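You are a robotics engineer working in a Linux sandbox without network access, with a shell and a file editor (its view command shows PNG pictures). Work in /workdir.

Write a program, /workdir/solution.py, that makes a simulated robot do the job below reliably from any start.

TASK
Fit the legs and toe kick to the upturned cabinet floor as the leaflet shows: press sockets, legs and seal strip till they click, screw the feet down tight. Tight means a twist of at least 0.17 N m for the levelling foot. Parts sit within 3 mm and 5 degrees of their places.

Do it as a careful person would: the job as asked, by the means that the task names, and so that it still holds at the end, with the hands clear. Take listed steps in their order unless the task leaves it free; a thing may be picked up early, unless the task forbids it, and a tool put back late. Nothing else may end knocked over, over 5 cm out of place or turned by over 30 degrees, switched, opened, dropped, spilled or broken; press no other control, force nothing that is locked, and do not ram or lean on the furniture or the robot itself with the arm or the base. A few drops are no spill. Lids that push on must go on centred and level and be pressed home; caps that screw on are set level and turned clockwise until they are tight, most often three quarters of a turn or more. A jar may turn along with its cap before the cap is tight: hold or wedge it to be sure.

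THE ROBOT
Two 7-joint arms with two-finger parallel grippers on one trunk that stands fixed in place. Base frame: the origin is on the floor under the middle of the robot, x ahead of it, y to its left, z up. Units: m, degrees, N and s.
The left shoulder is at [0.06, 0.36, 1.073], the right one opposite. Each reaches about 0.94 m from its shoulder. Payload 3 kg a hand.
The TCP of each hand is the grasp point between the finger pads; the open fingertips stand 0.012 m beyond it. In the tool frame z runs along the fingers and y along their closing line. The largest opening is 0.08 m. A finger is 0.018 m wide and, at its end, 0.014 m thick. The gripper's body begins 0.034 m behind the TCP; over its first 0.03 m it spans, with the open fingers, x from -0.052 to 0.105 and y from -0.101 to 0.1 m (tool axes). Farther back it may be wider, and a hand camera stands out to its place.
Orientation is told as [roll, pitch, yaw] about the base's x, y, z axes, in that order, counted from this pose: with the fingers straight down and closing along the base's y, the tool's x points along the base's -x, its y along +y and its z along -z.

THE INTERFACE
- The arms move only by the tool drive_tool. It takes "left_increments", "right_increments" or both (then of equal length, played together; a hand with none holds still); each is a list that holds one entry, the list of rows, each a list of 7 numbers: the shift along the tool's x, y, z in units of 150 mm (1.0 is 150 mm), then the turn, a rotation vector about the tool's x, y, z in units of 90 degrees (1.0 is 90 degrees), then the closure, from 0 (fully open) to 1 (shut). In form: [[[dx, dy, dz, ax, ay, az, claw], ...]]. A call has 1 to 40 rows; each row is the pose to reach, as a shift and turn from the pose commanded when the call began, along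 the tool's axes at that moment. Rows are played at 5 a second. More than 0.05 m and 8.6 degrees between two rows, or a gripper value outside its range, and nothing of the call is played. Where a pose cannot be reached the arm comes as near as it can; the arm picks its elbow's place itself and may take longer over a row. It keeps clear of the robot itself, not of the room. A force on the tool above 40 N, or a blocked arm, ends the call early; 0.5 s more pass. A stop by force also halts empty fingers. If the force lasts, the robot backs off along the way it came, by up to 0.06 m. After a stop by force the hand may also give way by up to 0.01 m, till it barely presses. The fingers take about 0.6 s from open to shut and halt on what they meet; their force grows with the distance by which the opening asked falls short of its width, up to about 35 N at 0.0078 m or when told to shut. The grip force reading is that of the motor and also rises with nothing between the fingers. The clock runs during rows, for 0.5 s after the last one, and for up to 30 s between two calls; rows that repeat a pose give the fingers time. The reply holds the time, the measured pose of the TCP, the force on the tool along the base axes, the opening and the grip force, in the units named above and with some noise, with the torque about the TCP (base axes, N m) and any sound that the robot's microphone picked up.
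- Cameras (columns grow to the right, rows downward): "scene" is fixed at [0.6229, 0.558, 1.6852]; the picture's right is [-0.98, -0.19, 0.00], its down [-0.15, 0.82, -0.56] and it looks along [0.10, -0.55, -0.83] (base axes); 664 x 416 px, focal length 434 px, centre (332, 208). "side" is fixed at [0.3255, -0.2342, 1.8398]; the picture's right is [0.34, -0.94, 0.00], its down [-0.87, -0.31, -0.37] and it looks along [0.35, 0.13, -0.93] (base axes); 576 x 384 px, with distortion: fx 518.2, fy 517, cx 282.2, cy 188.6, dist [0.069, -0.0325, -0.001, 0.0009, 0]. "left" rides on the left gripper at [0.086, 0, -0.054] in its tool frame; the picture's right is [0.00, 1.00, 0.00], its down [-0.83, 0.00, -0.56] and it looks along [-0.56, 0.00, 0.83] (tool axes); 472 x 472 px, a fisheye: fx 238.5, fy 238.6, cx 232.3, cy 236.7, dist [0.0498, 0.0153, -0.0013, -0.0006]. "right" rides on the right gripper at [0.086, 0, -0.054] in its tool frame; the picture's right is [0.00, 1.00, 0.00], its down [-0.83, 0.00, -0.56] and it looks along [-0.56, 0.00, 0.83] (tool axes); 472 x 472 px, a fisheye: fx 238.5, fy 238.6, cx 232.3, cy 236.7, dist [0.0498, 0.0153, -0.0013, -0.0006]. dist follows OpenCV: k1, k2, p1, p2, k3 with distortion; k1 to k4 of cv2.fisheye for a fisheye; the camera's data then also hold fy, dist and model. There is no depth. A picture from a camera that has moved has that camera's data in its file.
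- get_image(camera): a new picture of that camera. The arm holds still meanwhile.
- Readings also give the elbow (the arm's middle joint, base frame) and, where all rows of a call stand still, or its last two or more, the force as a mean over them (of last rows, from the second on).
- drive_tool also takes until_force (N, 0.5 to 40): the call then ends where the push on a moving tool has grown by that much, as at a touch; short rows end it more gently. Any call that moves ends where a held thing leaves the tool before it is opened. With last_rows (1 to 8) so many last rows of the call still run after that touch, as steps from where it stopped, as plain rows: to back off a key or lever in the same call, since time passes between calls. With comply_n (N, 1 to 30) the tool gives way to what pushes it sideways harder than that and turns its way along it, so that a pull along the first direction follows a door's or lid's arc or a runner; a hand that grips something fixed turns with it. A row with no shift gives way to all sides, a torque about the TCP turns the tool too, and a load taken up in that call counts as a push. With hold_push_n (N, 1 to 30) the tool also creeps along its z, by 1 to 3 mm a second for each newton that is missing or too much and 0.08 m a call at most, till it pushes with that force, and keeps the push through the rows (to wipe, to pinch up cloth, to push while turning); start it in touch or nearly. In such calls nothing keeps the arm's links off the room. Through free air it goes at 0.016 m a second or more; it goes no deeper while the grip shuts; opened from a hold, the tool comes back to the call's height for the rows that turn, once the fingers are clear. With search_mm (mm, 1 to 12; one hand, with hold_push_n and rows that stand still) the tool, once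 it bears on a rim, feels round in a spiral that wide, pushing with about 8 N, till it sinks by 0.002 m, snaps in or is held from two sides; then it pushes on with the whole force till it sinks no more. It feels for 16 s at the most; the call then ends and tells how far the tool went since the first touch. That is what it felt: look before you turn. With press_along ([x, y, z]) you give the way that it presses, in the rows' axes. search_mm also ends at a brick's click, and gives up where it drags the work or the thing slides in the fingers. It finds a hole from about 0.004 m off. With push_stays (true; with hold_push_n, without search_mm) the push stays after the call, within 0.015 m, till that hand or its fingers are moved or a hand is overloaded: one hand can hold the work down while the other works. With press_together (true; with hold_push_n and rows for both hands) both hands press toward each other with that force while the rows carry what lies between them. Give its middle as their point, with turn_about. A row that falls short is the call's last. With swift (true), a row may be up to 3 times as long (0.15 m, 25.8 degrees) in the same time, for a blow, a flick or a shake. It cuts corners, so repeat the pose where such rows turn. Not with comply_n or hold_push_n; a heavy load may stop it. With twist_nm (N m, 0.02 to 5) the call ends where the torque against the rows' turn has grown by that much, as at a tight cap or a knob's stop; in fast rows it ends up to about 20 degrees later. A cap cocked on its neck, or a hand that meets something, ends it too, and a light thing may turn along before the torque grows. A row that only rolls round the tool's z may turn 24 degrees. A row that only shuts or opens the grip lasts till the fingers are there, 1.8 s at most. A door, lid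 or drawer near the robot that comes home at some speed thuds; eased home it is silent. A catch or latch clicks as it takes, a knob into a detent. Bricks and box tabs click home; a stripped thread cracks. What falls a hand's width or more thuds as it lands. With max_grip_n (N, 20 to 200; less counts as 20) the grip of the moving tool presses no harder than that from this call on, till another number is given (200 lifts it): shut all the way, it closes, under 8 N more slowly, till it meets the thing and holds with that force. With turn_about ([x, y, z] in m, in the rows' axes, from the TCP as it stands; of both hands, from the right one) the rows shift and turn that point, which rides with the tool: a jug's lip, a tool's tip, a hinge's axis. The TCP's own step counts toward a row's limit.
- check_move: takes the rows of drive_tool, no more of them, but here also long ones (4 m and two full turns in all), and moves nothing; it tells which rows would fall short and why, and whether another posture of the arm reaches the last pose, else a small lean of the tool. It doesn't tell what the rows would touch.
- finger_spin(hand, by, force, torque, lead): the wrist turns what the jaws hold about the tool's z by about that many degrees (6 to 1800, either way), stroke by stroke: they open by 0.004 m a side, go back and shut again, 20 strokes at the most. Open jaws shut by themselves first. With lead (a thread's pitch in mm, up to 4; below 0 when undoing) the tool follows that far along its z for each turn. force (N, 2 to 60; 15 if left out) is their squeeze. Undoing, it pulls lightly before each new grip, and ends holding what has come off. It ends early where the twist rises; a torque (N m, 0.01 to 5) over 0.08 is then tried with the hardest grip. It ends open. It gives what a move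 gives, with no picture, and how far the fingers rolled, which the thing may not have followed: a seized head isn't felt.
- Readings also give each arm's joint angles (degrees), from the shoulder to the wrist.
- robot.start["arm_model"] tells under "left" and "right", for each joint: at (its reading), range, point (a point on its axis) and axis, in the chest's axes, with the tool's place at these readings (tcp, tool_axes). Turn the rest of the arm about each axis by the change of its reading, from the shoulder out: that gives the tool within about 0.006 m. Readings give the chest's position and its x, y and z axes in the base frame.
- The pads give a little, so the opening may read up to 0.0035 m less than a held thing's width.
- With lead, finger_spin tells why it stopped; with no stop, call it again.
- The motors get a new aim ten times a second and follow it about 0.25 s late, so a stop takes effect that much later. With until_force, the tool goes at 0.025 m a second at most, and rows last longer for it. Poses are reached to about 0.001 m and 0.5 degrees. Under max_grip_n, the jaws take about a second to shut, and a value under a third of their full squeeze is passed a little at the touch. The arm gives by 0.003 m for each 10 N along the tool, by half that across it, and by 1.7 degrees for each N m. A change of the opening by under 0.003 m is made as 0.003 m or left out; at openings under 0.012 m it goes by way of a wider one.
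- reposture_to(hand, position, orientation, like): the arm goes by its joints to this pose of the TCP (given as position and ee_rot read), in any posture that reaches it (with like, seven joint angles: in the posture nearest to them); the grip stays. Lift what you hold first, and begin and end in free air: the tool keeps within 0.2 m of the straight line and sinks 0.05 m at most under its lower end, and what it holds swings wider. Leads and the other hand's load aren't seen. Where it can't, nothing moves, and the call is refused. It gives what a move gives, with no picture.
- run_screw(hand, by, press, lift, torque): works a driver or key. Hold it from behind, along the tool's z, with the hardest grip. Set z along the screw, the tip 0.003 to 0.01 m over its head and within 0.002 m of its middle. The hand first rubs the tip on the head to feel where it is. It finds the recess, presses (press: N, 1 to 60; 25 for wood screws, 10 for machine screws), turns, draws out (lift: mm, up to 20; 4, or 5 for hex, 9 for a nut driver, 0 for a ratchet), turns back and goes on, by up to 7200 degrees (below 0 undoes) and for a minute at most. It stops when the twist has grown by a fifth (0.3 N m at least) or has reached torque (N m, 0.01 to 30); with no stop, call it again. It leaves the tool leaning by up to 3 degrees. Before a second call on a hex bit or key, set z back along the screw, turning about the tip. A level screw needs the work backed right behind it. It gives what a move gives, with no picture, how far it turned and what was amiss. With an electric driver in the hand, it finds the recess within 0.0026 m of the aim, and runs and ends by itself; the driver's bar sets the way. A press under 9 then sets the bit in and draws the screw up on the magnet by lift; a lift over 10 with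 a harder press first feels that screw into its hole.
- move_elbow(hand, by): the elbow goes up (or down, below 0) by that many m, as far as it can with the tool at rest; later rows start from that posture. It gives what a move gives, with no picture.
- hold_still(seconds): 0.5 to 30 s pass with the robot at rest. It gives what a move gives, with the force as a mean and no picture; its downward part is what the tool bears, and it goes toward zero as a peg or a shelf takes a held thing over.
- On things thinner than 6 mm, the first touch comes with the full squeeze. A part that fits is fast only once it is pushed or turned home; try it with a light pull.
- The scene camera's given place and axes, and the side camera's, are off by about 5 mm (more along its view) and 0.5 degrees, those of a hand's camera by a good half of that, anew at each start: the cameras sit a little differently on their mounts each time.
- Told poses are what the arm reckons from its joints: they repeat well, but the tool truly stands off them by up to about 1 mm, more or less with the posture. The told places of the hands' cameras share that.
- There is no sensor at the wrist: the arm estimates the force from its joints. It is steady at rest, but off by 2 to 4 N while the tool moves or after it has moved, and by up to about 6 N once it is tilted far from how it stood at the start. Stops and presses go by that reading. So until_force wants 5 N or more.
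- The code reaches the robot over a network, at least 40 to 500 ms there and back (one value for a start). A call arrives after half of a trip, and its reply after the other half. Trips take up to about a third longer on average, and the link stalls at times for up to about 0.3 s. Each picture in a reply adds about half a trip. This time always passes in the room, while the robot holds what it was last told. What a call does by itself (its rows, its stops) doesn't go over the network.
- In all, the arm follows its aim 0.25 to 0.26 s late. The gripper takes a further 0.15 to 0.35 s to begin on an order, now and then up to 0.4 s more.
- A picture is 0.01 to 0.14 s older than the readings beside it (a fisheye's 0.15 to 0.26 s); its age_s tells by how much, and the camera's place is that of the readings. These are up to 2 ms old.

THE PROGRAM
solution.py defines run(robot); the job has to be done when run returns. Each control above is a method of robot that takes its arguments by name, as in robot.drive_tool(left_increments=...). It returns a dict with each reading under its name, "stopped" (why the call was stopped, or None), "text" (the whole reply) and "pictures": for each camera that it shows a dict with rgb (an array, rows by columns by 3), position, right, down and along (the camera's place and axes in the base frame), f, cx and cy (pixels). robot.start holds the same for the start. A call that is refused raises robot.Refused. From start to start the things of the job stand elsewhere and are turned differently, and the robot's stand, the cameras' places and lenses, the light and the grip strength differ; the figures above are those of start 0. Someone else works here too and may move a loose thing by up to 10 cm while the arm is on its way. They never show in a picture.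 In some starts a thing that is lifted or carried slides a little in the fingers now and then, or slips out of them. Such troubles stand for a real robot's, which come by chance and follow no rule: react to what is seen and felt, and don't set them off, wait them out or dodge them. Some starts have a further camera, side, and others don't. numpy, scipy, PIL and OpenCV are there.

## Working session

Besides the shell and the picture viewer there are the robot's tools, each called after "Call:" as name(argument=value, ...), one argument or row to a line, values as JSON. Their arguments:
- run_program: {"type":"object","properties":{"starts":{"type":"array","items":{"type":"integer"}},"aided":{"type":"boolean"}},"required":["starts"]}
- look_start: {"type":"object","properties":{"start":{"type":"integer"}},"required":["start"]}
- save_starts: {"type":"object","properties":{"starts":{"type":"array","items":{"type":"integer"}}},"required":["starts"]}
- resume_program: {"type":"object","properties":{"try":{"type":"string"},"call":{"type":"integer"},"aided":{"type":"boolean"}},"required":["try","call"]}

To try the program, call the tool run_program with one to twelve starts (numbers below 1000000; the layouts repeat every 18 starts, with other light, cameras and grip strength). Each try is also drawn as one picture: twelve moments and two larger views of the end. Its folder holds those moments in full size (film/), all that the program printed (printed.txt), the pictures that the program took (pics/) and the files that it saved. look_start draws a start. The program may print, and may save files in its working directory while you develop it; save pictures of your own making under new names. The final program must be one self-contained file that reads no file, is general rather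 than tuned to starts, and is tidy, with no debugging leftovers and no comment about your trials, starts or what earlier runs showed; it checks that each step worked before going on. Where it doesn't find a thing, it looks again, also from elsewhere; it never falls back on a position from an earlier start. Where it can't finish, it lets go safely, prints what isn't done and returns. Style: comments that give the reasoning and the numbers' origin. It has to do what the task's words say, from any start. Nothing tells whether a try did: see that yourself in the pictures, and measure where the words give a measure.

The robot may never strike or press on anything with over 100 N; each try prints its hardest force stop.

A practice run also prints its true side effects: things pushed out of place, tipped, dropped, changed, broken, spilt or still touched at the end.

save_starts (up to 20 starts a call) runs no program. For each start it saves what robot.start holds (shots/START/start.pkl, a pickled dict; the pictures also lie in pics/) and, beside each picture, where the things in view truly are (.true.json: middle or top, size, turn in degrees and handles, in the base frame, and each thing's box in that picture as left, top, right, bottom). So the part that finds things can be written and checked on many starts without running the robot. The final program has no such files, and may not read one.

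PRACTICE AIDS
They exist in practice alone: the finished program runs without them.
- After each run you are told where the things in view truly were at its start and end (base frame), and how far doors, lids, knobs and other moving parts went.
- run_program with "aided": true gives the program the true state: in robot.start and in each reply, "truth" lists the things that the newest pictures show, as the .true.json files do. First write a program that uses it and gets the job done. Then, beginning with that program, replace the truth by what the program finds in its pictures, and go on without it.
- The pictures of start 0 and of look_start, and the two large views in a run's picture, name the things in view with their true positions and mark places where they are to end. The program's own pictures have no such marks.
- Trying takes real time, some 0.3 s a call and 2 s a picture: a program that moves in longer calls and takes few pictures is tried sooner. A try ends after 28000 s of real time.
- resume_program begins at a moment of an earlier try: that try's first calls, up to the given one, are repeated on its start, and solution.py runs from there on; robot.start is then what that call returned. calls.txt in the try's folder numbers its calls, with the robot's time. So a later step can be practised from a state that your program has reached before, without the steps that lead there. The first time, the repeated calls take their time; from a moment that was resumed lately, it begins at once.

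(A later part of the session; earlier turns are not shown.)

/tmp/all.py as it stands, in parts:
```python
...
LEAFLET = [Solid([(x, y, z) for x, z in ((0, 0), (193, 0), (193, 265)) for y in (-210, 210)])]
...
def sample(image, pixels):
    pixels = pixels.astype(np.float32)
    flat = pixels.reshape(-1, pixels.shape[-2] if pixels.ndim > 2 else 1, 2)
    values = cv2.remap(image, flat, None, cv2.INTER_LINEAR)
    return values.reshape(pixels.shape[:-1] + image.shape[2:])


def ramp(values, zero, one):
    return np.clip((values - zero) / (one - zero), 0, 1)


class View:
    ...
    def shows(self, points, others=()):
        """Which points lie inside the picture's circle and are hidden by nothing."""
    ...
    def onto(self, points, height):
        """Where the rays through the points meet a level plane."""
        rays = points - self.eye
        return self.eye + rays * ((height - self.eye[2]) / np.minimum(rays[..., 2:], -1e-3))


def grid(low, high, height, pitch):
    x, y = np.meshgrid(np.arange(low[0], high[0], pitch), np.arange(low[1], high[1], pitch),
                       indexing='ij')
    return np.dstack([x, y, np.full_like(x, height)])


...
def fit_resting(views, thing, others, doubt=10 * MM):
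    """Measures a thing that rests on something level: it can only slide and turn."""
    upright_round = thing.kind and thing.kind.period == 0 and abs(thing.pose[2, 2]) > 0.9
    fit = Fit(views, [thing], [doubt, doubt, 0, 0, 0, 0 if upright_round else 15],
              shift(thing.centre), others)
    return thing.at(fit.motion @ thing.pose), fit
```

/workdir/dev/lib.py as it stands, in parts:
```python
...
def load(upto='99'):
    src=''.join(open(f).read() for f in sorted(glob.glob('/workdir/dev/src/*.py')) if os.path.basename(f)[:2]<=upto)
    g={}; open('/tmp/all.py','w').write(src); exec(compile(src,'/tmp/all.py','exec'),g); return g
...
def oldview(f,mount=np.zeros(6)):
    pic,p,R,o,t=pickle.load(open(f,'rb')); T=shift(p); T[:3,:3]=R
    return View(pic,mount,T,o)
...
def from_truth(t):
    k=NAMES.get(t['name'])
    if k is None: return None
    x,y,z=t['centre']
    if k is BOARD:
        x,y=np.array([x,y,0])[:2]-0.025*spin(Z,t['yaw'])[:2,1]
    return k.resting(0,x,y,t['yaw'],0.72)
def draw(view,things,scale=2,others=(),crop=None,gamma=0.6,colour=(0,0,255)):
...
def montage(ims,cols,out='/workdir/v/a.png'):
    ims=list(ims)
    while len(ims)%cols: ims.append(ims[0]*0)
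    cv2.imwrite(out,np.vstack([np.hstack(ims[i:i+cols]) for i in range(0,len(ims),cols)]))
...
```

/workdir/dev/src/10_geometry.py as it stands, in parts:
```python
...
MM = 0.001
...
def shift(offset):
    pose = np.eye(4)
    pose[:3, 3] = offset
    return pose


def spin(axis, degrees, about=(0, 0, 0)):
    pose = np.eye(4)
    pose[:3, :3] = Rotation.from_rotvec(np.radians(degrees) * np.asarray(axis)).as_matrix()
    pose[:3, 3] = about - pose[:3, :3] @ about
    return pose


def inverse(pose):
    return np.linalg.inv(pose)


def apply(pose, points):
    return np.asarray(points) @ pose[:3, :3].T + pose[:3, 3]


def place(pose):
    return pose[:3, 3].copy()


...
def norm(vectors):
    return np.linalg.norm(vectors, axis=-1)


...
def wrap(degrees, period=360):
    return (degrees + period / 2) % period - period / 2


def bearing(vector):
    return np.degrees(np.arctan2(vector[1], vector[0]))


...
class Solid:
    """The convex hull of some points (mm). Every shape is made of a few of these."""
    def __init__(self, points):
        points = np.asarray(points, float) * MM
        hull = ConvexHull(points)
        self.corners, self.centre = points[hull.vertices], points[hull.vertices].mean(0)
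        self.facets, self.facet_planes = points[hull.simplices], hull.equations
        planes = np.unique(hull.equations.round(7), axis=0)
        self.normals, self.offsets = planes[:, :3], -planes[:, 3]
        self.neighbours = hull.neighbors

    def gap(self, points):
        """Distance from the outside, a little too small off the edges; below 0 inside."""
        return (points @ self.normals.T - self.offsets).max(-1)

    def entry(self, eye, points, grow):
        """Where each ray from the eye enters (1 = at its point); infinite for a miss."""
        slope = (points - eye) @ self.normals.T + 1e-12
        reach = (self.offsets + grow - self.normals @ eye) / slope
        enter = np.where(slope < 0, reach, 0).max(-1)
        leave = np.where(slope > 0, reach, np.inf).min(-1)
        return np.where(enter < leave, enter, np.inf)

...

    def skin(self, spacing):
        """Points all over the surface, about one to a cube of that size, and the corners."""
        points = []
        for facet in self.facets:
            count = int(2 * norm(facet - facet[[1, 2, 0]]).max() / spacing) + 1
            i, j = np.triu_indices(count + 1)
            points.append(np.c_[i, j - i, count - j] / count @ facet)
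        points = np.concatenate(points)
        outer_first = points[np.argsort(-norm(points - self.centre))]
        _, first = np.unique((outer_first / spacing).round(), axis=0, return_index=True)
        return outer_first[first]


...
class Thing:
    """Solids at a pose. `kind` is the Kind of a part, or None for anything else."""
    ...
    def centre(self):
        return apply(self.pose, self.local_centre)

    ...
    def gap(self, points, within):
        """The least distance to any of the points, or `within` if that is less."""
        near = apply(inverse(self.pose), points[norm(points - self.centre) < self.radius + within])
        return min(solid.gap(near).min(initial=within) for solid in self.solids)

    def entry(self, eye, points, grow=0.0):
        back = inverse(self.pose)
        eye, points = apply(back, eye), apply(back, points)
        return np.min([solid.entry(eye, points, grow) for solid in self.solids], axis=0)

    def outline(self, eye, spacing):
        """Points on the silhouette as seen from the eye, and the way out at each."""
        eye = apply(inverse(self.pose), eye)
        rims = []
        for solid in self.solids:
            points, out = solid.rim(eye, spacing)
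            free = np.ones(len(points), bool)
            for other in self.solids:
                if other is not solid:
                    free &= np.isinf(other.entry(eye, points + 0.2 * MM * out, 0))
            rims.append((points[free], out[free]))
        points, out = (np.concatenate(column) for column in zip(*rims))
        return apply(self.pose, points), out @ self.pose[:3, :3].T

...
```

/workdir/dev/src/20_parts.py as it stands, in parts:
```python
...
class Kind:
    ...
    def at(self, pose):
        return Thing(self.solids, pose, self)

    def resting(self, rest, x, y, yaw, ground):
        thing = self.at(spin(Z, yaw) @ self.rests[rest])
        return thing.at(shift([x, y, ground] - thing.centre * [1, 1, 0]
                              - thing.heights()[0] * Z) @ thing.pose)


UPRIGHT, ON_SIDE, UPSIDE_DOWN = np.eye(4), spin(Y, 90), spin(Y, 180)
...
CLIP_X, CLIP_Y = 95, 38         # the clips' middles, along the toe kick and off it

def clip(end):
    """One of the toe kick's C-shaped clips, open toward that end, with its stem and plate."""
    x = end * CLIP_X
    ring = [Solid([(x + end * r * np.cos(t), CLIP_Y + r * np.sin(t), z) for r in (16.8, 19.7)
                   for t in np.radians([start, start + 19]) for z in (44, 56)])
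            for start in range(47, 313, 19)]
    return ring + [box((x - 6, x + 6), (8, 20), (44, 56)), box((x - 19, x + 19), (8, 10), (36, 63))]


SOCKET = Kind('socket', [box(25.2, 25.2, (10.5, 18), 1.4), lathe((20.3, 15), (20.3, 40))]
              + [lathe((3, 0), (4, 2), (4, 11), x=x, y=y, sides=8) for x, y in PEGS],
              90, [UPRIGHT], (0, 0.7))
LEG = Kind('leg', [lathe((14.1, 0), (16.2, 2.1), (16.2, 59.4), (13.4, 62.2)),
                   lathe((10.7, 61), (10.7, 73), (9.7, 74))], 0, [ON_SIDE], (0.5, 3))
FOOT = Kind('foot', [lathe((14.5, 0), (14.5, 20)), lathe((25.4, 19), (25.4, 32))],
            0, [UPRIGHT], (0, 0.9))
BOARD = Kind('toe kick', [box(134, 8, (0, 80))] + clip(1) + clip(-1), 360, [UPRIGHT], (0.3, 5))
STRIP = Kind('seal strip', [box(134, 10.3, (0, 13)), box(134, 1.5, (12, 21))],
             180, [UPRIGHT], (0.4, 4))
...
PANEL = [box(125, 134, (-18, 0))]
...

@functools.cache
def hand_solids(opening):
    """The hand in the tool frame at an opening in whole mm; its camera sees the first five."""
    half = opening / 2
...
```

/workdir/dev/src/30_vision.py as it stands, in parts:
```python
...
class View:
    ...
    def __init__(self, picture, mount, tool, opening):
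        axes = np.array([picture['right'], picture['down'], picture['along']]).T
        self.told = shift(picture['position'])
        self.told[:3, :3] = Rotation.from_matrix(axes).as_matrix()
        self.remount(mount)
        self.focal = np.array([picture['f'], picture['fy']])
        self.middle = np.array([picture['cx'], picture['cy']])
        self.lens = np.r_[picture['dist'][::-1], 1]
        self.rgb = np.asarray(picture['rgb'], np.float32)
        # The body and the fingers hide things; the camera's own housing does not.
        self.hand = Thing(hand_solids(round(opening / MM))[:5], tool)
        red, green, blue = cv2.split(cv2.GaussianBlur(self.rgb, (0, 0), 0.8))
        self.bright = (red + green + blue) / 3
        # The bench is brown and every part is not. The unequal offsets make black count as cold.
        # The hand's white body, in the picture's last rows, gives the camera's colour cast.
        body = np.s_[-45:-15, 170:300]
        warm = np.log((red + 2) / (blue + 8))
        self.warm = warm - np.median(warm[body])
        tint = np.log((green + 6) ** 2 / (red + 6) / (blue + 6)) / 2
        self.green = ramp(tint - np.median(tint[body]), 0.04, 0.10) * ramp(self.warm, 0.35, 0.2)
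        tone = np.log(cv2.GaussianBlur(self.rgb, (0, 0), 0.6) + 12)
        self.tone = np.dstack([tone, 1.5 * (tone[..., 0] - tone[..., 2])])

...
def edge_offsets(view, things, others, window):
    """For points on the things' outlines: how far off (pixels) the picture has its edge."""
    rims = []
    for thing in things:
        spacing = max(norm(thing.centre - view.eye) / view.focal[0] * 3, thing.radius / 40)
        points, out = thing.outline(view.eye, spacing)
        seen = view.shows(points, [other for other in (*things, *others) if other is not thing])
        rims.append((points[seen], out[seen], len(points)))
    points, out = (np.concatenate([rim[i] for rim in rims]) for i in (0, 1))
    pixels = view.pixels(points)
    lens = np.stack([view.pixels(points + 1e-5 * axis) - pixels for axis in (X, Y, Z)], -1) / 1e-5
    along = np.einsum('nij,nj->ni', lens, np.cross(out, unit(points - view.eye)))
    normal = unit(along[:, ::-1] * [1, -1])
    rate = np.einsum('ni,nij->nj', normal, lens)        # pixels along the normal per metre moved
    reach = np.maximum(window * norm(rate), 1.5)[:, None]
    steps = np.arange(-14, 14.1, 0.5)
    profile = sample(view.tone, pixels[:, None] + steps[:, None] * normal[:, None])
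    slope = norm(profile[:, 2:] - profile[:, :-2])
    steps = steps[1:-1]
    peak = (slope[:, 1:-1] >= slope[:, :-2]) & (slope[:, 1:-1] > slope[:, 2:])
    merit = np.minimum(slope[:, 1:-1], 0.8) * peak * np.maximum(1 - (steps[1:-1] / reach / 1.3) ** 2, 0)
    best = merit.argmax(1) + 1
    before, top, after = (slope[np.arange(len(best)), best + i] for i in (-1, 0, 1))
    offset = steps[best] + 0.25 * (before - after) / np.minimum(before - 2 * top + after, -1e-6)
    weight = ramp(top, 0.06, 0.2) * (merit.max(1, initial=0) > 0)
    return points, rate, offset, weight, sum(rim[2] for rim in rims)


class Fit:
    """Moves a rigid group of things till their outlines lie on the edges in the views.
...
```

View /workdir/v/a.png

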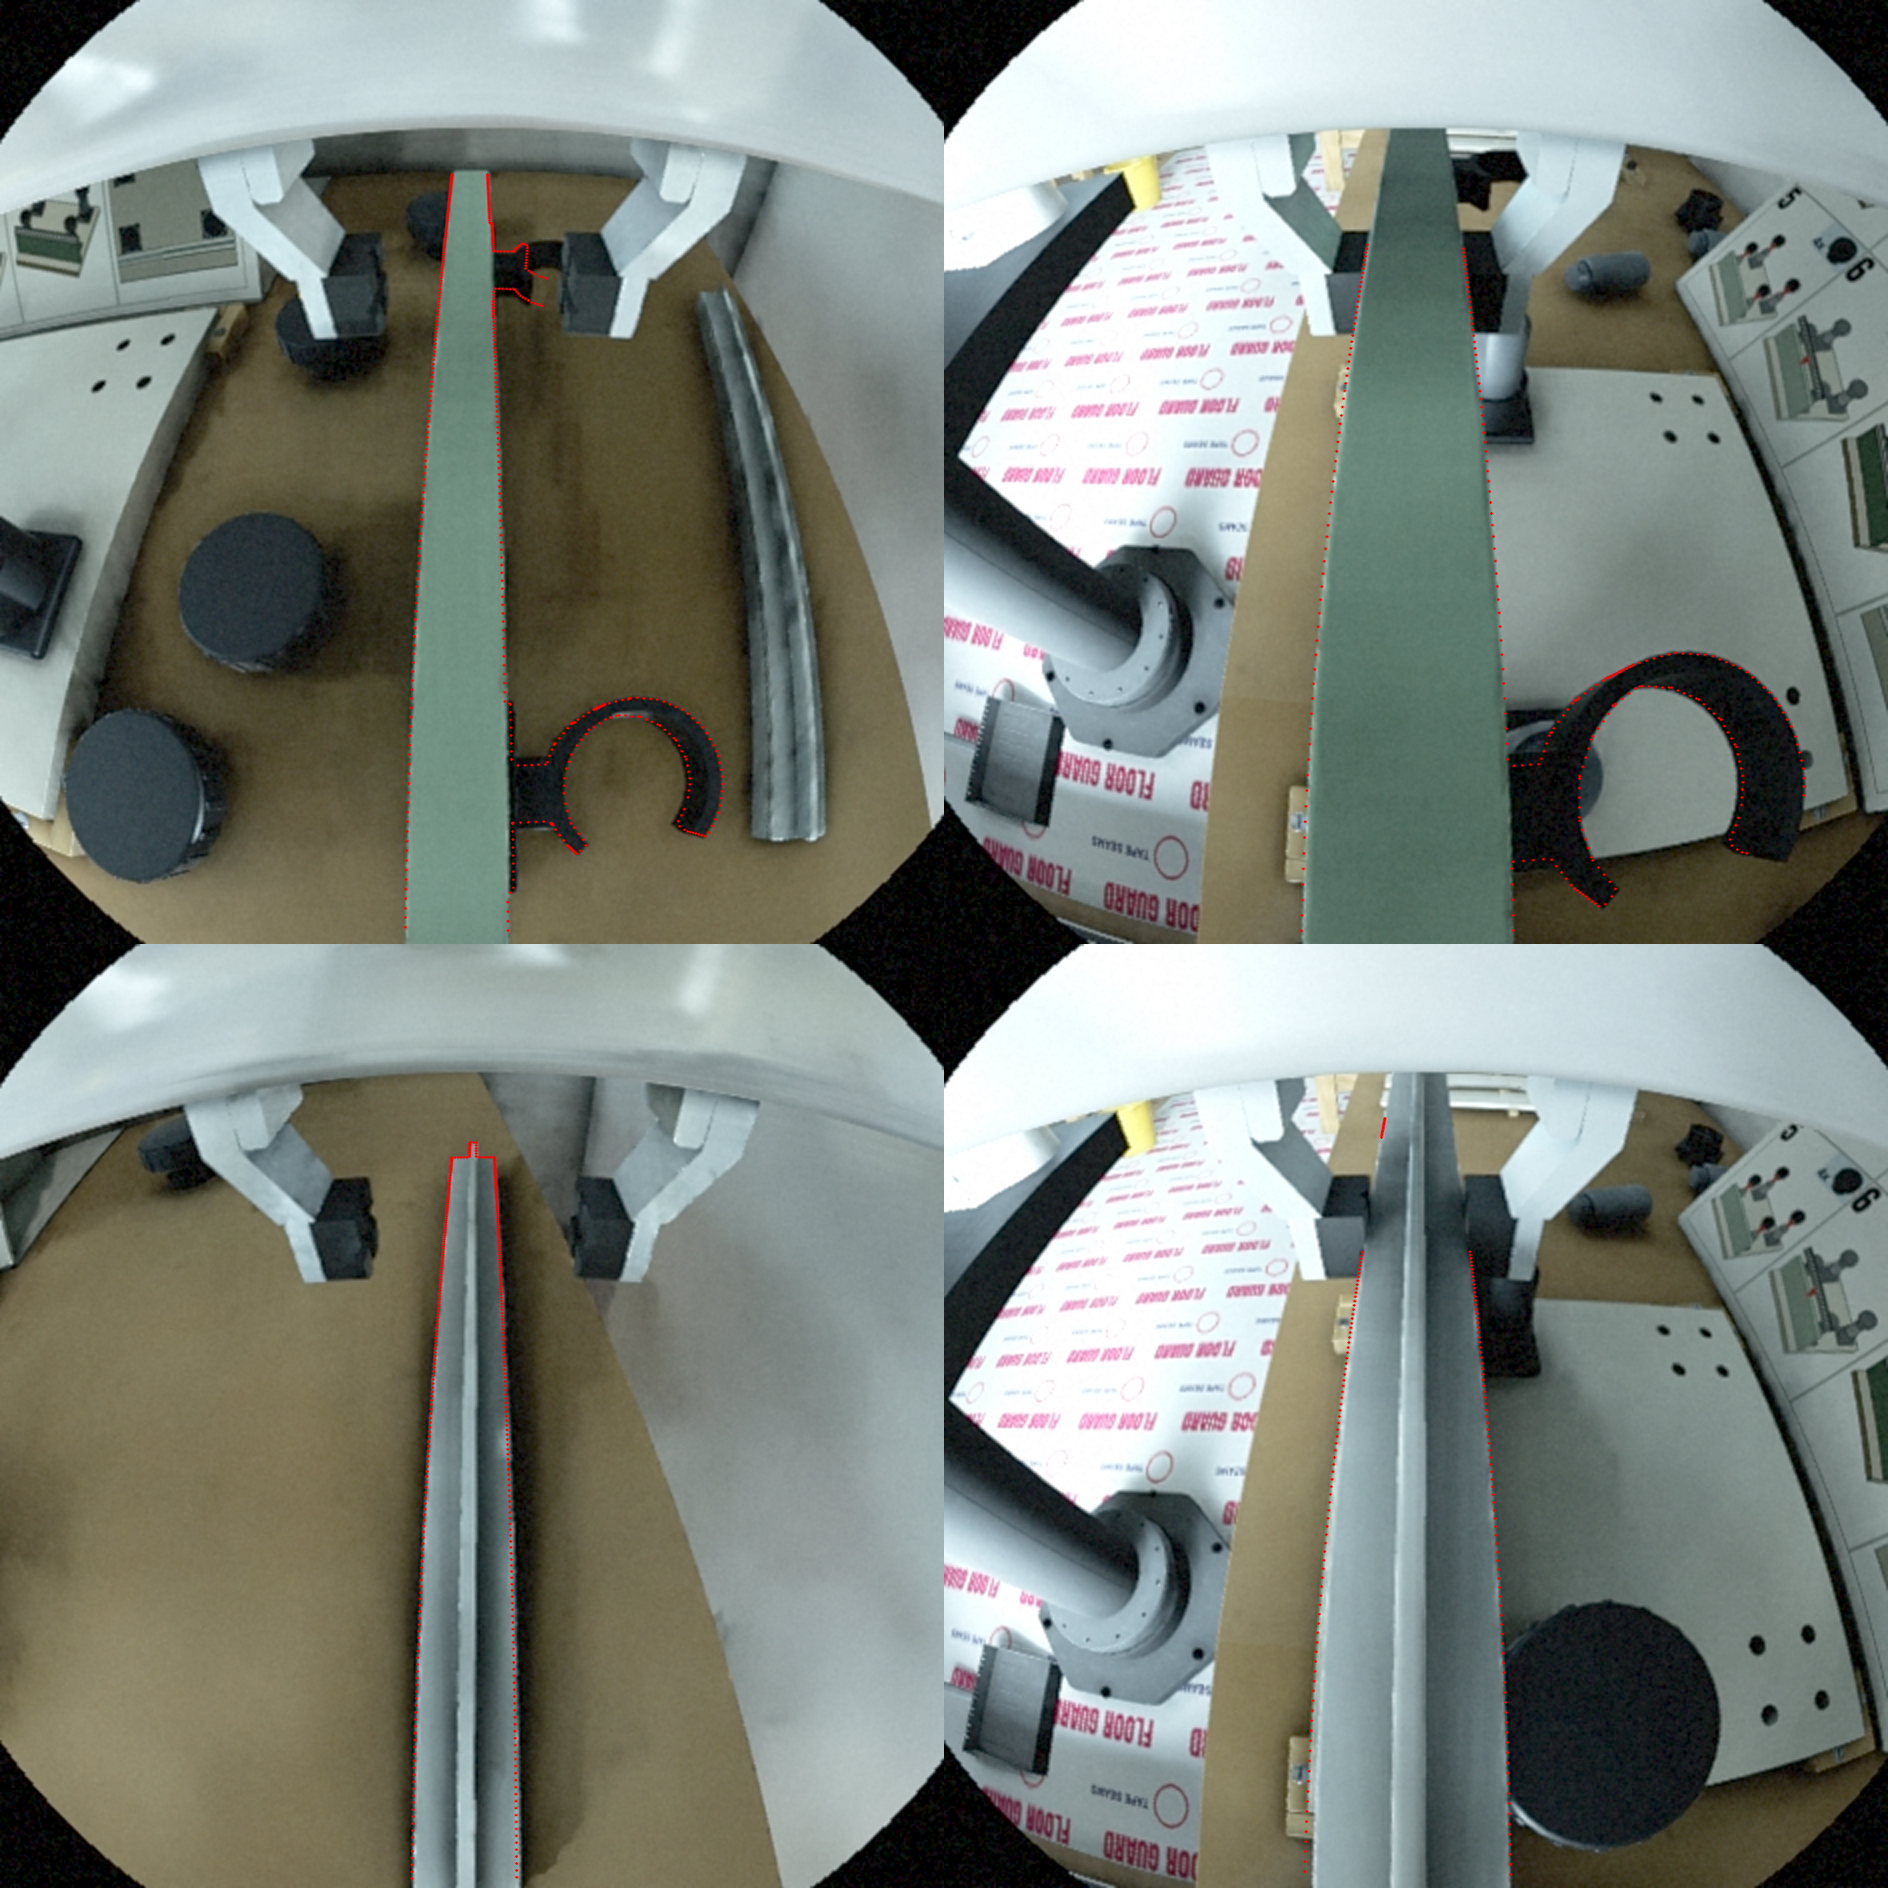

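```bash
cd /workdir/dev; python3 - <<'EOF'
s=open('src/20_parts.py').read()
s=s.replace('''def clip(end):
    """One of the toe kick's C-shaped clips, open toward that end, with its stem and plate."""
    x = end * CLIP_X
    ring = [Solid([(x + end * r * np.cos(t)''','''def clip(x):
    """One of the toe kick's C-shaped clips, with its stem and its plate."""
    ring = [Solid([(x + r * np.cos(t)''').replace("clip(1) + clip(-1), 360, [UPRIGHT], (0.3, 5))","clip(CLIP_X) + clip(-CLIP_X),\n             360, [UPRIGHT], (0.3, 5))")
open('src/20_parts.py','w').write(s)
EOF
cat > src/35_search.py <<'EOF'


def foreground(view, points, panel):
    """For a grid of points: +1 where a thing hides the bench or the panel, -1 where not."""
    pixels = view.pixels(points)
    warm, bright = sample(view.warm, pixels), sample(view.bright, pixels)
    seen = view.shows(points.reshape(-1, 3)).reshape(warm.shape)
    thing = ramp(warm, 0.35, 0.15)
    local = apply(inverse(panel), view.onto(points, panel[2, 3]))
    over = seen & (abs(local[..., :2]) < PANEL[0].corners.max(0)[:2]).all(-1)
    if over.sum() > 400:    # the panel is white: things on it are darker or bluer
        darker = ramp(bright / np.percentile(bright[over], 70), 0.55, 0.35)
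        bluer = ramp(warm - np.median(warm[over]), -0.10, -0.18)
        thing = np.where(over, np.maximum(darker, bluer), thing)
    return ((2 * thing - 1) * seen).astype(np.float32)


def candidates(view, kind, rest, area, ground, panel):
    """Rough poses at which the kind's silhouette is filled and the band round it is not."""
    pitch, tile = 2 * MM, 40    # a silhouette changes little within a tile of 80 mm
    model = kind.resting(rest, 0, 0, 0, ground)
    half = int(model.radius * (1.6 if kind is BOARD else 1.3) / pitch) + 12
    level = model.centre[2]
    points = grid(area[0] - half * pitch, area[1] + (half + tile) * pitch, level, pitch)
    if kind is BOARD:
        seen = view.shows(points.reshape(-1, 3)).reshape(points.shape[:2])
        image = (2 * sample(view.green, view.pixels(points)) - 1) * seen
    else:
        image = foreground(view, points, panel)
    step = 4 if model.radius > 0.1 else 15
    period = (kind.period or step) if abs(model.pose[2, 2]) > 0.9 else 360
    solids = model.solids[:1 if kind is BOARD else 2]
    band = cv2.getStructuringElement(cv2.MORPH_ELLIPSE, (7, 7))
    found = []
    for i, j in itertools.product(*(range(0, int(n) + 1, tile) for n in (area[1] - area[0]) / pitch)):
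        patch = np.s_[i:i + tile + 2 * half, j:j + tile + 2 * half]
        if (image[patch][half:-half, half:-half] > 0.5).sum() < 8:
            continue
        middle = points[i + half + tile // 2, j + half + tile // 2] * [1, 1, 0]
        scores, poses = [], []
        for yaw in range(0, period, step):
            poses.append(shift(middle) @ spin(Z, yaw) @ model.pose)
            inside = np.zeros((2 * half + 1, 2 * half + 1), np.uint8)
            for solid in solids:
                flat = (view.onto(apply(poses[-1], solid.corners), level) - middle) / pitch + half
                hull = cv2.convexHull((flat[:, 1::-1] * 8).round().astype(np.int32))
                cv2.fillConvexPoly(inside, hull, 1, shift=3)
            around, inside = cv2.dilate(inside, band) - inside, cv2.erode(inside, band[2:5, 2:5])
            template = inside / max(inside.sum(), 1) - 0.7 * around / max(around.sum(), 1)
            scores.append(cv2.matchTemplate(image[patch], template.astype(np.float32), cv2.TM_CCORR))
        best, turn = np.max(scores, 0), np.argmax(scores, 0)
        for a, b in zip(*np.nonzero((best >= cv2.dilate(best, np.ones((15, 15)))) & (best > 0.95))):
            offset = np.array([a - tile // 2, b - tile // 2, 0]) * pitch
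            found.append((best[a, b], kind.at(shift(offset) @ poses[turn[a, b]])))
    kept = []
    for _, thing in sorted(found, key=lambda entry: -entry[0]):
        if all(norm(thing.centre - other.centre) > 0.02 for other in kept):
            kept.append(thing)
    return kept[:12]


def lookalikes(thing):
    """The thing, and the same turned end for end where a silhouette hardly tells them apart."""
    if thing.kind not in (LEG, BOARD):
        return [thing]
    middle = apply(thing.pose, thing.solids[0].centre if thing.kind is BOARD else thing.local_centre)
    return [thing, thing.at(spin(Z, 180, middle) @ thing.pose)]


def shade_fits(view, thing):
    """Whether the thing's pixels have its kind's colour: not the bench's, and black or grey."""
    rim, _ = thing.outline(view.eye, thing.radius / 15)
    core = apply(thing.pose, thing.solids[0].skin(4 * MM))
    core, rim = core[view.shows(core)], rim[view.shows(rim)]
    if min(len(core), len(rim)) < 10:
        return False
    bench = view.bright[(view.warm > 0.35) & (view.bright > 15)]
    share = np.median(sample(view.bright, view.pixels(core))) / np.median(bench if len(bench) else 90)
    green = sample(view.green, view.pixels(core)).mean()
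    return (thing.kind.shade[0] <= share <= thing.kind.shade[1]
            and np.percentile(sample(view.warm, view.pixels(core)), 70) < 0.25
            and (green > 0.5) == (thing.kind is BOARD))


def judge(views, thing, others):
    """The thing as the best view measures it, and how well the views bear it out (0 to 1)."""
    fits = []
    for view in views:
        if view.shows(apply(thing.pose, thing.solids[0].corners), others).mean() > 0.3:
            fitted, fit = fit_resting([view], thing, others)
            weight = fit.seen ** 3 / norm(thing.centre - view.eye) ** 2
            if fit.seen > 0.5:
                fits.append((weight, fit.support * shade_fits(view, fitted), fitted))
    if not fits:
        return thing, 0.0
    weights, supports, things = zip(*fits)
    return things[np.argmax(np.multiply(weights, supports))], np.average(supports, weights=weights)


def overlap(a, b):
    if norm(a.centre - b.centre) > a.radius + b.radius:
        return False
    return min(a.gap(apply(b.pose, b.solids[0].skin(8 * MM)), 0),
               b.gap(apply(a.pose, a.solids[0].skin(8 * MM)), 0),
               norm(a.centre - b.centre) - 0.02) < -4 * MM


def find_parts(views, kinds, area, ground, panel, known, rests=(0,)):
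    """All parts of these kinds within the area (two corners) that are not among the known."""
    rough = []
    for kind, view in itertools.product(kinds, views):
        for rest in set(rests) & set(range(len(kind.rests))):
            for thing in candidates(view, kind, rest, area, ground, panel):
                if not any(overlap(thing, other) for other in known):
                    thing = fit_resting([view], thing, known)[0]
                    if shade_fits(view, thing):
                        rough += lookalikes(thing)
    found = []
    # Tall things first, since they hide the others.
    for tall in (True, False):
        before = known + found
        judged = [judge(views, thing, before) for thing in rough if (thing.kind is BOARD) == tall]
        for thing, support in sorted(judged, key=lambda entry: -entry[1]):
            if support > 0.55 and not any(overlap(thing, other) for other in known + found):
                thing.support = support
                found.append(thing)
    return found
EOF
sed -i 's/^    def skin(self, spacing):\n        """Points all/XX/' src/10_geometry.py
python3 - <<'EOF'
s=open('/workdir/dev/src/10_geometry.py').read()
s=s.replace('''    def skin(self, spacing):
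        """Points all over''','''    @functools.cache
    def skin(self, spacing):
        """Points all over''')
open('/workdir/dev/src/10_geometry.py','w').write(s)
EOF
cat > t10.py <<'EOF'
from lib import *
import time
cal=pickle.load(open('cal005.pkl','rb'))
ims=[]
for s in (0,5,8,15,16,30):
    d=f'../runs/005_start{s}/'
    tr=pickle.load(open(d+'truth.pkl','rb'))
    tr=list(tr.values()) if isinstance(tr,dict) else tr
    things=[x for x in map(from_truth,tr) if x]
    for h,kinds,area in (('l',[SOCKET,LEG,FOOT],np.array([[-0.2,0.12],[0.35,0.55]])),('r',[SOCKET,LEG,FOOT,BOARD,STRIP],np.array([[-0.2,-0.5],[0.35,-0.12]]))):
        V=[oldview(d+f'sur_{h}{i}.pkl',cal[s,h][0]) for i in range(2)]; pan=cal[s,h][1]
        t0=time.time()
        F=find_parts(V,kinds,area+place(pan)[:2],pan[2,3]-0.018,pan,[Thing(PANEL,pan)])
        out=[]
        for f in F:
            c=[t for t in things if t.kind is f.kind and norm(t.centre-f.centre)<0.012]
            if c: 
                ey=wrap(bearing(f.pose[:,2 if f.kind is LEG else 0])-bearing(c[0].pose[:,2 if f.kind is LEG else 0]),f.kind.period or 360) if f.kind is not FOOT else 0
                out.append(f'{f.kind.name[:4]} {f.support:.2f} {norm((c[0].centre-f.centre)[:2])*1000:.1f} {ey:.0f}')
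            else: out.append(f'FALSE {f.kind.name} {f.support:.2f} {f.centre}')
        miss=[(t.kind.name,t.centre) for t in things if (t.centre[1]>-0.1)==(h=='l') and not any(t.kind is f.kind and norm(t.centre-f.centre)<0.012 for f in F)]
        print(s,h,f'{time.time()-t0:.1f}s',' | '.join(out),'MISS' if miss else '',miss or '')
        ims.append(draw(V[0],F,1))
montage(ims,4)
EOF
time python3 t10.py
```

```text
0 l 3.4s leg 1.00 1.2 0 | leg 1.00 1.6 0 | leg 0.99 1.9 0 | sock 0.99 0.6 -1 | sock 0.97 1.6 1 | sock 0.94 1.7 -1 | sock 0.79 3.4 0 | FALSE leg 0.63 [0.85 0.15 0.74] | leg 0.62 2.1 1  
0 r 23.6s FALSE toe kick 0.85 [ 0.69 -0.39  0.76] | FALSE toe kick 0.66 [ 0.69 -0.34  0.76] | foot 0.95 3.9 0 | seal 0.90 2.0 1 | FALSE seal strip 0.79 [ 0.73 -0.49  0.73] | foot 0.78 4.8 0 | foot 0.73 2.1 0 | foot 0.72 1.6 0 | FALSE leg 0.58 [ 0.5  -0.39  0.74] MISS [('toe kick', array([ 0.69, -0.36,  0.76]))]
5 l 3.1s leg 0.99 0.6 1 | leg 0.99 1.5 -1 | leg 0.98 1.7 0 | leg 0.97 0.9 -0 | sock 0.93 1.7 2 | sock 0.88 1.4 1 | sock 0.84 0.4 1 | sock 0.84 0.5 0  
5 r 20.0s FALSE toe kick 0.92 [ 0.79 -0.48  0.76] | FALSE toe kick 0.64 [ 0.79 -0.43  0.76] | foot 0.99 1.6 0 | foot 0.94 1.0 0 | foot 0.92 1.6 0 | seal 0.89 2.4 0 | foot 0.85 0.4 0 | FALSE leg 0.58 [ 0.55 -0.44  0.74] MISS [('toe kick', array([ 0.79, -0.46,  0.76]))]
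8 l 3.1s sock 0.96 2.0 0 | leg 0.94 1.2 -1 | leg 0.94 0.4 -0 | leg 0.85 1.6 -0 | leg 0.84 0.9 -0 | sock 0.81 1.2 -2 | sock 0.74 2.4 -1 | sock 0.72 1.5 -1  
8 r 16.1s FALSE toe kick 0.77 [ 0.68 -0.39  0.76] | foot 0.91 2.2 0 | foot 0.77 2.6 0 | foot 0.76 3.4 0 | FALSE seal strip 0.68 [ 0.73 -0.48  0.73] MISS [('toe kick', array([ 0.68, -0.37,  0.76])), ('foot', array([ 0.76, -0.3 ,  0.74])), ('seal strip', array([ 0.7 , -0.48,  0.73]))]
15 l 3.1s leg 1.00 2.4 -0 | sock 0.99 1.5 -1 | leg 0.99 2.2 -0 | sock 0.94 1.3 -0 | leg 0.93 0.4 -0 | sock 0.80 1.4 2 | leg 0.72 1.9 1 | sock 0.66 5.4 16  
15 r 21.5s FALSE toe kick 0.77 [ 0.67 -0.37  0.76] | FALSE toe kick 0.57 [ 0.66 -0.42  0.76] | foot 0.91 2.1 0 | foot 0.91 2.3 0 | foot 0.89 2.7 0 | foot 0.86 1.0 0 | seal 0.80 1.8 -0 MISS [('toe kick', array([ 0.67, -0.4 ,  0.76]))]
16 l 3.3s leg 1.00 2.4 -0 | leg 1.00 2.8 -1 | leg 0.98 2.5 1 | sock 0.96 2.5 1 | sock 0.82 3.8 0 | sock 0.81 2.3 2 | sock 0.73 2.3 1 | FALSE leg 0.57 [0.85 0.15 0.74] MISS [('leg', array([0.54, 0.15, 0.74]))]
16 r 17.3s FALSE toe kick 0.73 [ 0.67 -0.37  0.76] | foot 0.91 2.4 0 | foot 0.88 0.8 0 | foot 0.87 1.0 0 | foot 0.83 1.4 0 | FALSE seal strip 0.70 [ 0.68 -0.43  0.73] MISS [('toe kick', array([ 0.67, -0.35,  0.76])), ('seal strip', array([ 0.68, -0.44,  0.73]))]
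30 l 3.6s leg 0.96 2.4 -0 | leg 0.92 3.9 0 | leg 0.86 0.3 -1 | leg 0.85 1.8 1 | sock 0.83 1.4 2 | sock 0.75 0.9 -0 | sock 0.75 2.7 -0 | sock 0.74 2.5 3 | FALSE leg 0.65 [0.85 0.13 0.73]  
30 r 23.3s FALSE toe kick 0.90 [ 0.68 -0.39  0.76] | foot 1.00 0.8 0 | foot 0.93 0.6 0 | seal 0.67 0.6 0 | foot 0.58 0.8 0 MISS [('toe kick', array([ 0.68, -0.37,  0.76])), ('foot', array([ 0.67, -0.29,  0.74]))]
real	2m22.511s
user	2m39.477s
sys	0m0.927s
```

```bash
cd /workdir/dev; python3 - <<'EOF'
s=open('src/35_search.py').read()
a=s.index('def foreground'); b=s.index('def lookalikes')
s=s[:a]+'''class Bench:
    """The bench top: its height, its front, back and right edges, and the panel lying on it."""

    def __init__(self, panel, views):
        self.panel, self.height = panel, panel[2, 3] - 18 * MM
        points = grid(place(panel) - 0.7, place(panel) + 0.7, self.height, 5 * MM)
        brown = np.any([(sample(view.warm, view.pixels(points)) > 0.3) & view.shows(points)
                        for view in views], axis=0).astype(np.uint8)
        # Opening drops the floor's red print; the panel joins the bench's two sides.
        brown = cv2.morphologyEx(brown, cv2.MORPH_OPEN, np.ones((5, 5)))
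        brown |= self.on_panel(points, 0.03)
        _, labels = cv2.connectedComponents(brown)
        top = points[labels == labels[140, 140]]
        self.low, self.high = np.percentile(top, [0.3, 99.7], axis=0)[:, :2]

    def on_panel(self, points, margin=0.0):
        local = apply(inverse(self.panel), points)[..., :2]
        return (abs(local) < PANEL[0].corners.max(0)[:2] + margin).all(-1)

    def holds(self, points, margin=0.0):
        return ((points[..., :2] > self.low + margin) & (points[..., :2] < self.high - margin)).all(-1)

    def foreground(self, view, points):
        """+1 where a thing hides the bench or the panel, -1 where none does, 0 if unknown."""
        pixels = view.pixels(points)
        warm, bright = sample(view.warm, pixels), sample(view.bright, pixels)
        seen = view.shows(points) & self.holds(view.onto(points, self.height))
        thing = ramp(warm, 0.35, 0.15)
        over = seen & self.on_panel(view.onto(points, self.panel[2, 3]))
        if over.sum() > 100:    # the panel is white: things on it are darker or bluer
            darker = ramp(bright / np.percentile(bright[over], 70), 0.55, 0.35)
            bluer = ramp(warm - np.median(warm[over]), -0.10, -0.18)
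            thing = np.where(over, np.maximum(darker, bluer), thing)
        return (2 * thing - 1) * seen


def candidates(view, model, area, bench):
    """Rough poses at which the model's silhouette is filled and the band round it is not."""
    long = model.radius > 0.1
    pitch, step = (3.5 * MM, 3) if long else (2 * MM, 15)
    tile = 40       # cells; a silhouette changes little within a tile
    half = int(model.radius * 1.45 / pitch) + 8
    level = model.centre[2]
    points = grid(area[0] - half * pitch, area[1] + (half + tile) * pitch, level, pitch)
    if model.kind is BOARD:
        image = (2 * sample(view.green, view.pixels(points)) - 1) * view.shows(points)
    else:
        image = bench.foreground(view, points)
    image = image.astype(np.float32)
    period = 180 if long else (model.kind.period or step) if abs(model.pose[2, 2]) > 0.9 else 360
    band = cv2.getStructuringElement(cv2.MORPH_ELLIPSE, (7, 7))
    cells = np.indices((2 * half + 1, 2 * half + 1)).transpose(1, 2, 0)
    found = []
    for i, j in itertools.product(*(range(0, int(n) + 1, tile) for n in (area[1] - area[0]) / pitch)):
        patch = image[i:i + tile + 2 * half, j:j + tile + 2 * half]
        if (patch[half - 6:6 - half, half - 6:6 - half] > 0.5).sum() < 20:
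            continue
        middle = points[i + half + tile // 2, j + half + tile // 2] * [1, 1, 0]
        scores, poses = [], []
        for yaw in range(0, period, step):
            poses.append(shift(middle) @ spin(Z, yaw) @ model.pose)
            inside = np.zeros(cells.shape[:2], np.uint8)
            for solid in model.solids[:2]:
                flat = (view.onto(apply(poses[-1], solid.corners), level) - middle) / pitch + half
                hull = cv2.convexHull((flat[:, 1::-1] * 8).round().astype(np.int32))
                cv2.fillConvexPoly(inside, hull, 1, shift=3)
            around, inside = cv2.dilate(inside, band) - inside, cv2.erode(inside, band[2:5, 2:5])
            if long and inside.any():   # only the ends tell where it lies along its length
                along = abs((cells - cells[inside > 0].mean(0)) @ spin(Z, yaw)[:2, 0])
                ends = 1 + 4 * (along > along[inside > 0].max() - 3)
                inside, around = inside * ends, around * ends
            template = inside / max(inside.sum(), 1) - 0.7 * around / max(around.sum(), 1)
            scores.append(cv2.matchTemplate(patch, template.astype(np.float32), cv2.TM_CCORR))
        best, turn = np.max(scores, 0), np.argmax(scores, 0)
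        for a, b in zip(*np.nonzero((best >= cv2.dilate(best, np.ones((11, 11)))) & (best > 0.9))):
            offset = np.array([a - tile // 2, b - tile // 2, 0]) * pitch
            found.append((best[a, b], model.at(shift(offset) @ poses[turn[a, b]])))
    kept = []
    for _, thing in sorted(found, key=lambda entry: -entry[0]):
        if all(norm(thing.centre - other.centre) > 0.015 for other in kept):
            kept.append(thing)
    return kept


'''+s[b:]
a=s.index('def judge')
s=s[:a]+'''def judge(views, thing, others):
    """The thing as the best view measures it, and how well the views bear it out (0 to 1)."""
    fits = []
    for view in views:
        if view.shows(apply(thing.pose, thing.solids[0].corners), others).mean() > 0.2:
            fitted, fit = fit_resting([view], thing, others)
            if fit.seen > 0.4 and shade_fits(view, fitted, others):
                pinned = fit.spread[:2].max() < 1.5 * MM    # a long part's end is among the edges
                fits.append((fit.seen ** 3 / norm(thing.centre - view.eye) ** 2, pinned,
                             fit.support, fitted))
    if not any(pinned for _, pinned, _, _ in fits):
        return thing, 0.0
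    weights, pinned, supports, things = zip(*fits)
    best = np.argmax(np.prod([weights, pinned, supports], axis=0))
    return things[best], np.average(supports, weights=weights)


def overlap(a, b):
    """Whether one's inside (its surface drawn halfway in) reaches into the other."""
    def core(thing):
        return apply(thing.pose, (thing.solids[0].skin(8 * MM) + thing.solids[0].centre) / 2)
    return (norm(a.centre - b.centre) < a.radius + b.radius
            and min(a.gap(core(b), 0), b.gap(core(a), 0)) < -MM)


def find_parts(views, models, area, bench, known):
    """All things like the models within the area (two corners) that are not among the known."""
    found = []
    # Tall things first, since they hide the others.
    for group in ([m for m in models if m.kind is BOARD], [m for m in models if m.kind is not BOARD]):
        before, rough = known + found, []
        for model, view in itertools.product(group, views):
            free = [thing for thing in candidates(view, model, area, bench)
                    if bench.holds(thing.centre, -0.01) and shade_fits(view, thing, before)
                    and not any(overlap(thing, other) for other in before)]
            for thing in free[:3 if model.radius > 0.1 else 8]:
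                rough += lookalikes(fit_resting([view], thing, before)[0])
        judged = [judge(views, thing, before) for thing in rough]
        for thing, support in sorted(judged, key=lambda entry: -entry[1]):
            if support > 0.55 and not any(overlap(thing, other) for other in known + found):
                thing.support = support
                found.append(thing)
    return found


def find_leaflet(views, bench):
    """The leaflet's stand, from the white patch that it makes on the bench behind the panel."""
    best, best_support = None, 0.3
    for behind, aside in itertools.product((0.14, 0.16, 0.18), np.arange(-0.06, 0.121, 0.02)):
        stand = Thing(LEAFLET, bench.panel @ shift([behind, aside, -18 * MM]))
        fit = Fit(views, [stand], [0.02, 0.02, 0, 0, 0, 1], shift(stand.centre), windows=(12, 8, 4, 3))
        if fit.support > best_support:
            best, best_support = stand.at(fit.motion @ stand.pose), fit.support
    if best: best.support = best_support
    return best
'''
s=s.replace('def shade_fits(view, thing):','def shade_fits(view, thing, others):').replace('''    rim, _ = thing.outline(view.eye, thing.radius / 15)
    core = apply(thing.pose, thing.solids[0].skin(4 * MM))
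    core, rim = core[view.shows(core)], rim[view.shows(rim)]
    if min(len(core), len(rim)) < 10:
        return False
    bench = view.bright[(view.warm > 0.35) & (view.bright > 15)]
    share = np.median(sample(view.bright, view.pixels(core))) / np.median(bench if len(bench) else 90)
''','''    core = thing.core()
    core = core[view.shows(core, others)]
    if len(core) < 10:
        return False
    share = np.median(sample(view.bright, view.pixels(core))) / view.bench_bright
''').replace('''    def core(thing):
        return apply(thing.pose, (thing.solids[0].skin(8 * MM) + thing.solids[0].centre) / 2)
''','').replace('core(b)','b.core()').replace('core(a)','a.core()').replace('''Whether one's inside (its surface drawn halfway in) reaches into the other.''','''Whether the two would fill the same space.''')
open('src/35_search.py','w').write(s)

s=open('src/10_geometry.py').read()
s+='''
    def core(self):
        """Points well inside the main solid."""
        main = self.solids[0]
        return apply(self.pose, 0.7 * main.skin(6 * MM) + 0.3 * main.centre)
'''
s=s.replace('''            for other in self.solids:
                if other is not solid:
''','''            for other in self.solids:
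                if other is not solid and other.may_hide(eye, solid):
''').replace('''        self.neighbours = hull.neighbors
''','''        self.neighbours, self.radius = hull.neighbors, norm(self.corners - self.centre).max()

    def may_hide(self, eye, other):
        """A quick test: do the balls round the two overlap, as seen from the eye?"""
        a, b = self.centre - eye, other.centre - eye
        far_a, far_b = (a @ a) ** 0.5, (b @ b) ** 0.5
        apart = a / far_a - b / far_b
        return (apart @ apart) ** 0.5 < 1.5 * (self.radius / far_a + other.radius / far_b)
''')
open('src/10_geometry.py','w').write(s)

s=open('src/30_vision.py').read()
s=s.replace('''        tint = np.log''','''        brown = self.bright[(self.warm > 0.35) & (self.bright > 15)]
        self.bench_bright = np.median(brown) if len(brown) > 500 else np.median(self.bright) / 2
        tint = np.log''')
s=s.replace('''    peak = (slope[:, 1:-1] >= slope[:, :-2]) & (slope[:, 1:-1] > slope[:, 2:])
    merit = np.minimum(slope[:, 1:-1], 0.8) * peak * np.maximum(1 - (steps[1:-1] / reach / 1.3) ** 2, 0)
''','''    peak = (slope[:, 1:-1] >= slope[:, :-2]) & (slope[:, 1:-1] > slope[:, 2:])
    # Glints and shadows make edges too; the step from a part to the brown bench counts extra.
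    warming = np.clip(profile[:, 4:, 3] - profile[:, :-4, 3], 0, 0.6)
    near = np.maximum(1 - (steps[1:-1] / reach / 1.3) ** 2, 0)
    merit = (np.minimum(slope[:, 1:-1], 0.5) + warming) * peak * near
''')
open('src/30_vision.py','w').write(s)
s=open('lib.py').read()
s=s.replace('''    if k is BOARD:
        x,y=np.array([x,y,0])[:2]-0.025*spin(Z,t['yaw'])[:2,1]
''','')
open('lib.py','w').write(s)
s=open('t10.py').read()
s=s.replace("    for h,kinds,area in","    t0=time.time(); AV=[oldview(d+f'sur_{h}{i}.pkl',cal[s,h][0]) for i in range(2) for h in 'lr']; bench=Bench(cal[s,'r'][1],AV); lf=find_leaflet(AV,bench); print(s,bench.low,bench.high,lf and (lf.centre*1000,lf.support),time.time()-t0)\n    for h,kinds,area in")
s=s.replace("F=find_parts(V,kinds,area+place(pan)[:2],pan[2,3]-0.018,pan,[Thing(PANEL,pan)])","F=find_parts(V,[k.resting(0,0,0,0,pan[2,3]-0.018) for k in kinds],area+place(pan)[:2],bench,[Thing(PANEL,pan),lf])").replace("draw(V[0],F,1)","draw(V[0],F+[lf],1)")
open('t10.py','w').write(s)
EOF
time python3 t10.py
```

```text
0 [ 0.51 -0.54] [1.03 0.61] (array([937.55, -23.55, 852.5 ]), np.float32(0.5635146)) 0.6860473155975342
0 l 2.9s leg 1.00 1.1 0 | leg 1.00 1.6 0 | leg 1.00 2.0 1 | leg 0.99 2.0 0 | sock 0.99 0.6 -1 | sock 0.97 1.6 1 | sock 0.94 1.6 -1 | sock 0.83 2.2 -0  
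0 r 7.6s toe  0.86 1.0 1 | foot 0.95 1.8 0 | foot 0.94 3.8 0 | seal 0.90 2.0 1 | foot 0.78 5.1 0 | foot 0.72 1.6 0  
5 [ 0.56 -0.58] [1.08 0.56] (array([979.84, -35.59, 853.13]), np.float32(0.7157406)) 0.6325314044952393
5 l 2.8s leg 1.00 1.5 -1 | leg 1.00 0.6 1 | leg 0.98 1.6 0 | leg 0.97 0.8 -0 | sock 0.94 1.7 2 | sock 0.89 1.0 0 | sock 0.88 1.6 1 | sock 0.85 0.4 0 | FALSE leg 0.57 [0.9  0.46 0.74]  
5 r 8.4s toe  0.93 2.5 0 | foot 0.99 1.6 0 | foot 0.94 1.0 0 | foot 0.90 1.6 0 | seal 0.90 2.3 0 | foot 0.86 0.4 0  
8 [ 0.52 -0.54] [1.03 0.61] (array([934.78, -26.33, 850.43]), np.float32(0.7904154)) 0.6265149116516113
8 l 2.8s sock 0.96 2.0 -0 | leg 0.94 1.2 -1 | leg 0.94 0.4 -0 | leg 0.85 1.6 -0 | leg 0.82 1.0 -0 | sock 0.77 1.3 -1 | sock 0.74 2.4 -1 | sock 0.72 1.5 -1 | FALSE leg 0.63 [0.81 0.5  0.74]  
8 r 6.7s toe  0.77 1.5 -0 | foot 0.93 3.0 0 | foot 0.91 1.6 0 | seal 0.85 2.9 -0 | foot 0.82 2.6 0 | foot 0.77 3.1 0  
15 [ 0.51 -0.54] [1.04 0.61] (array([934.21, -35.01, 851.17]), np.float32(0.82544124)) 0.6363461017608643
15 l 2.6s leg 1.00 2.4 -0 | sock 0.99 1.5 -1 | leg 0.99 2.1 -0 | sock 0.94 1.2 -0 | leg 0.93 0.3 -0 | sock 0.81 1.3 2 | leg 0.73 1.6 0 | sock 0.66 5.5 17 | FALSE leg 0.56 [0.81 0.5  0.74]  
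15 r 7.4s toe  0.78 1.1 -0 | foot 0.91 2.0 0 | foot 0.91 2.3 0 | foot 0.87 1.1 0 | foot 0.86 2.8 0 | seal 0.79 1.8 -0  
16 [ 0.51 -0.32] [1.03 0.61] (array([940.12, -28.73, 852.08]), np.float32(0.5681473)) 0.6430447101593018
16 l 2.7s leg 1.00 2.5 -0 | leg 1.00 2.7 -0 | leg 0.98 2.5 1 | sock 0.96 2.5 1 | sock 0.93 1.9 0 | leg 0.90 1.0 -0 | sock 0.88 1.5 1 | sock 0.81 1.4 -2 | FALSE leg 0.63 [0.85 0.51 0.74]  
16 r 3.9s toe  0.67 2.6 1 | foot 0.90 2.4 0 | foot 0.88 0.8 0 | foot 0.87 1.0 0 | foot 0.83 1.3 0 MISS [('seal strip', array([ 0.68, -0.44,  0.73]))]
30 [ 0.51 -0.54] [1.03 0.61] (array([936.97, -43.62, 851.43]), np.float32(0.6234742)) 0.622485876083374
30 l 2.7s leg 0.96 2.4 -0 | leg 0.92 3.9 0 | leg 0.86 0.3 -1 | leg 0.85 1.8 1 | sock 0.78 1.4 1 | sock 0.75 0.9 -0 | sock 0.75 2.7 -0 | sock 0.71 2.4 3  
30 r 7.5s toe  0.91 1.4 1 | foot 1.00 0.8 0 | foot 1.00 0.8 0 | foot 0.96 0.7 0 | seal 0.94 0.6 0 | foot 0.93 0.6 0  
real	1m2.969s
user	1m2.694s
sys	0m0.428s
```

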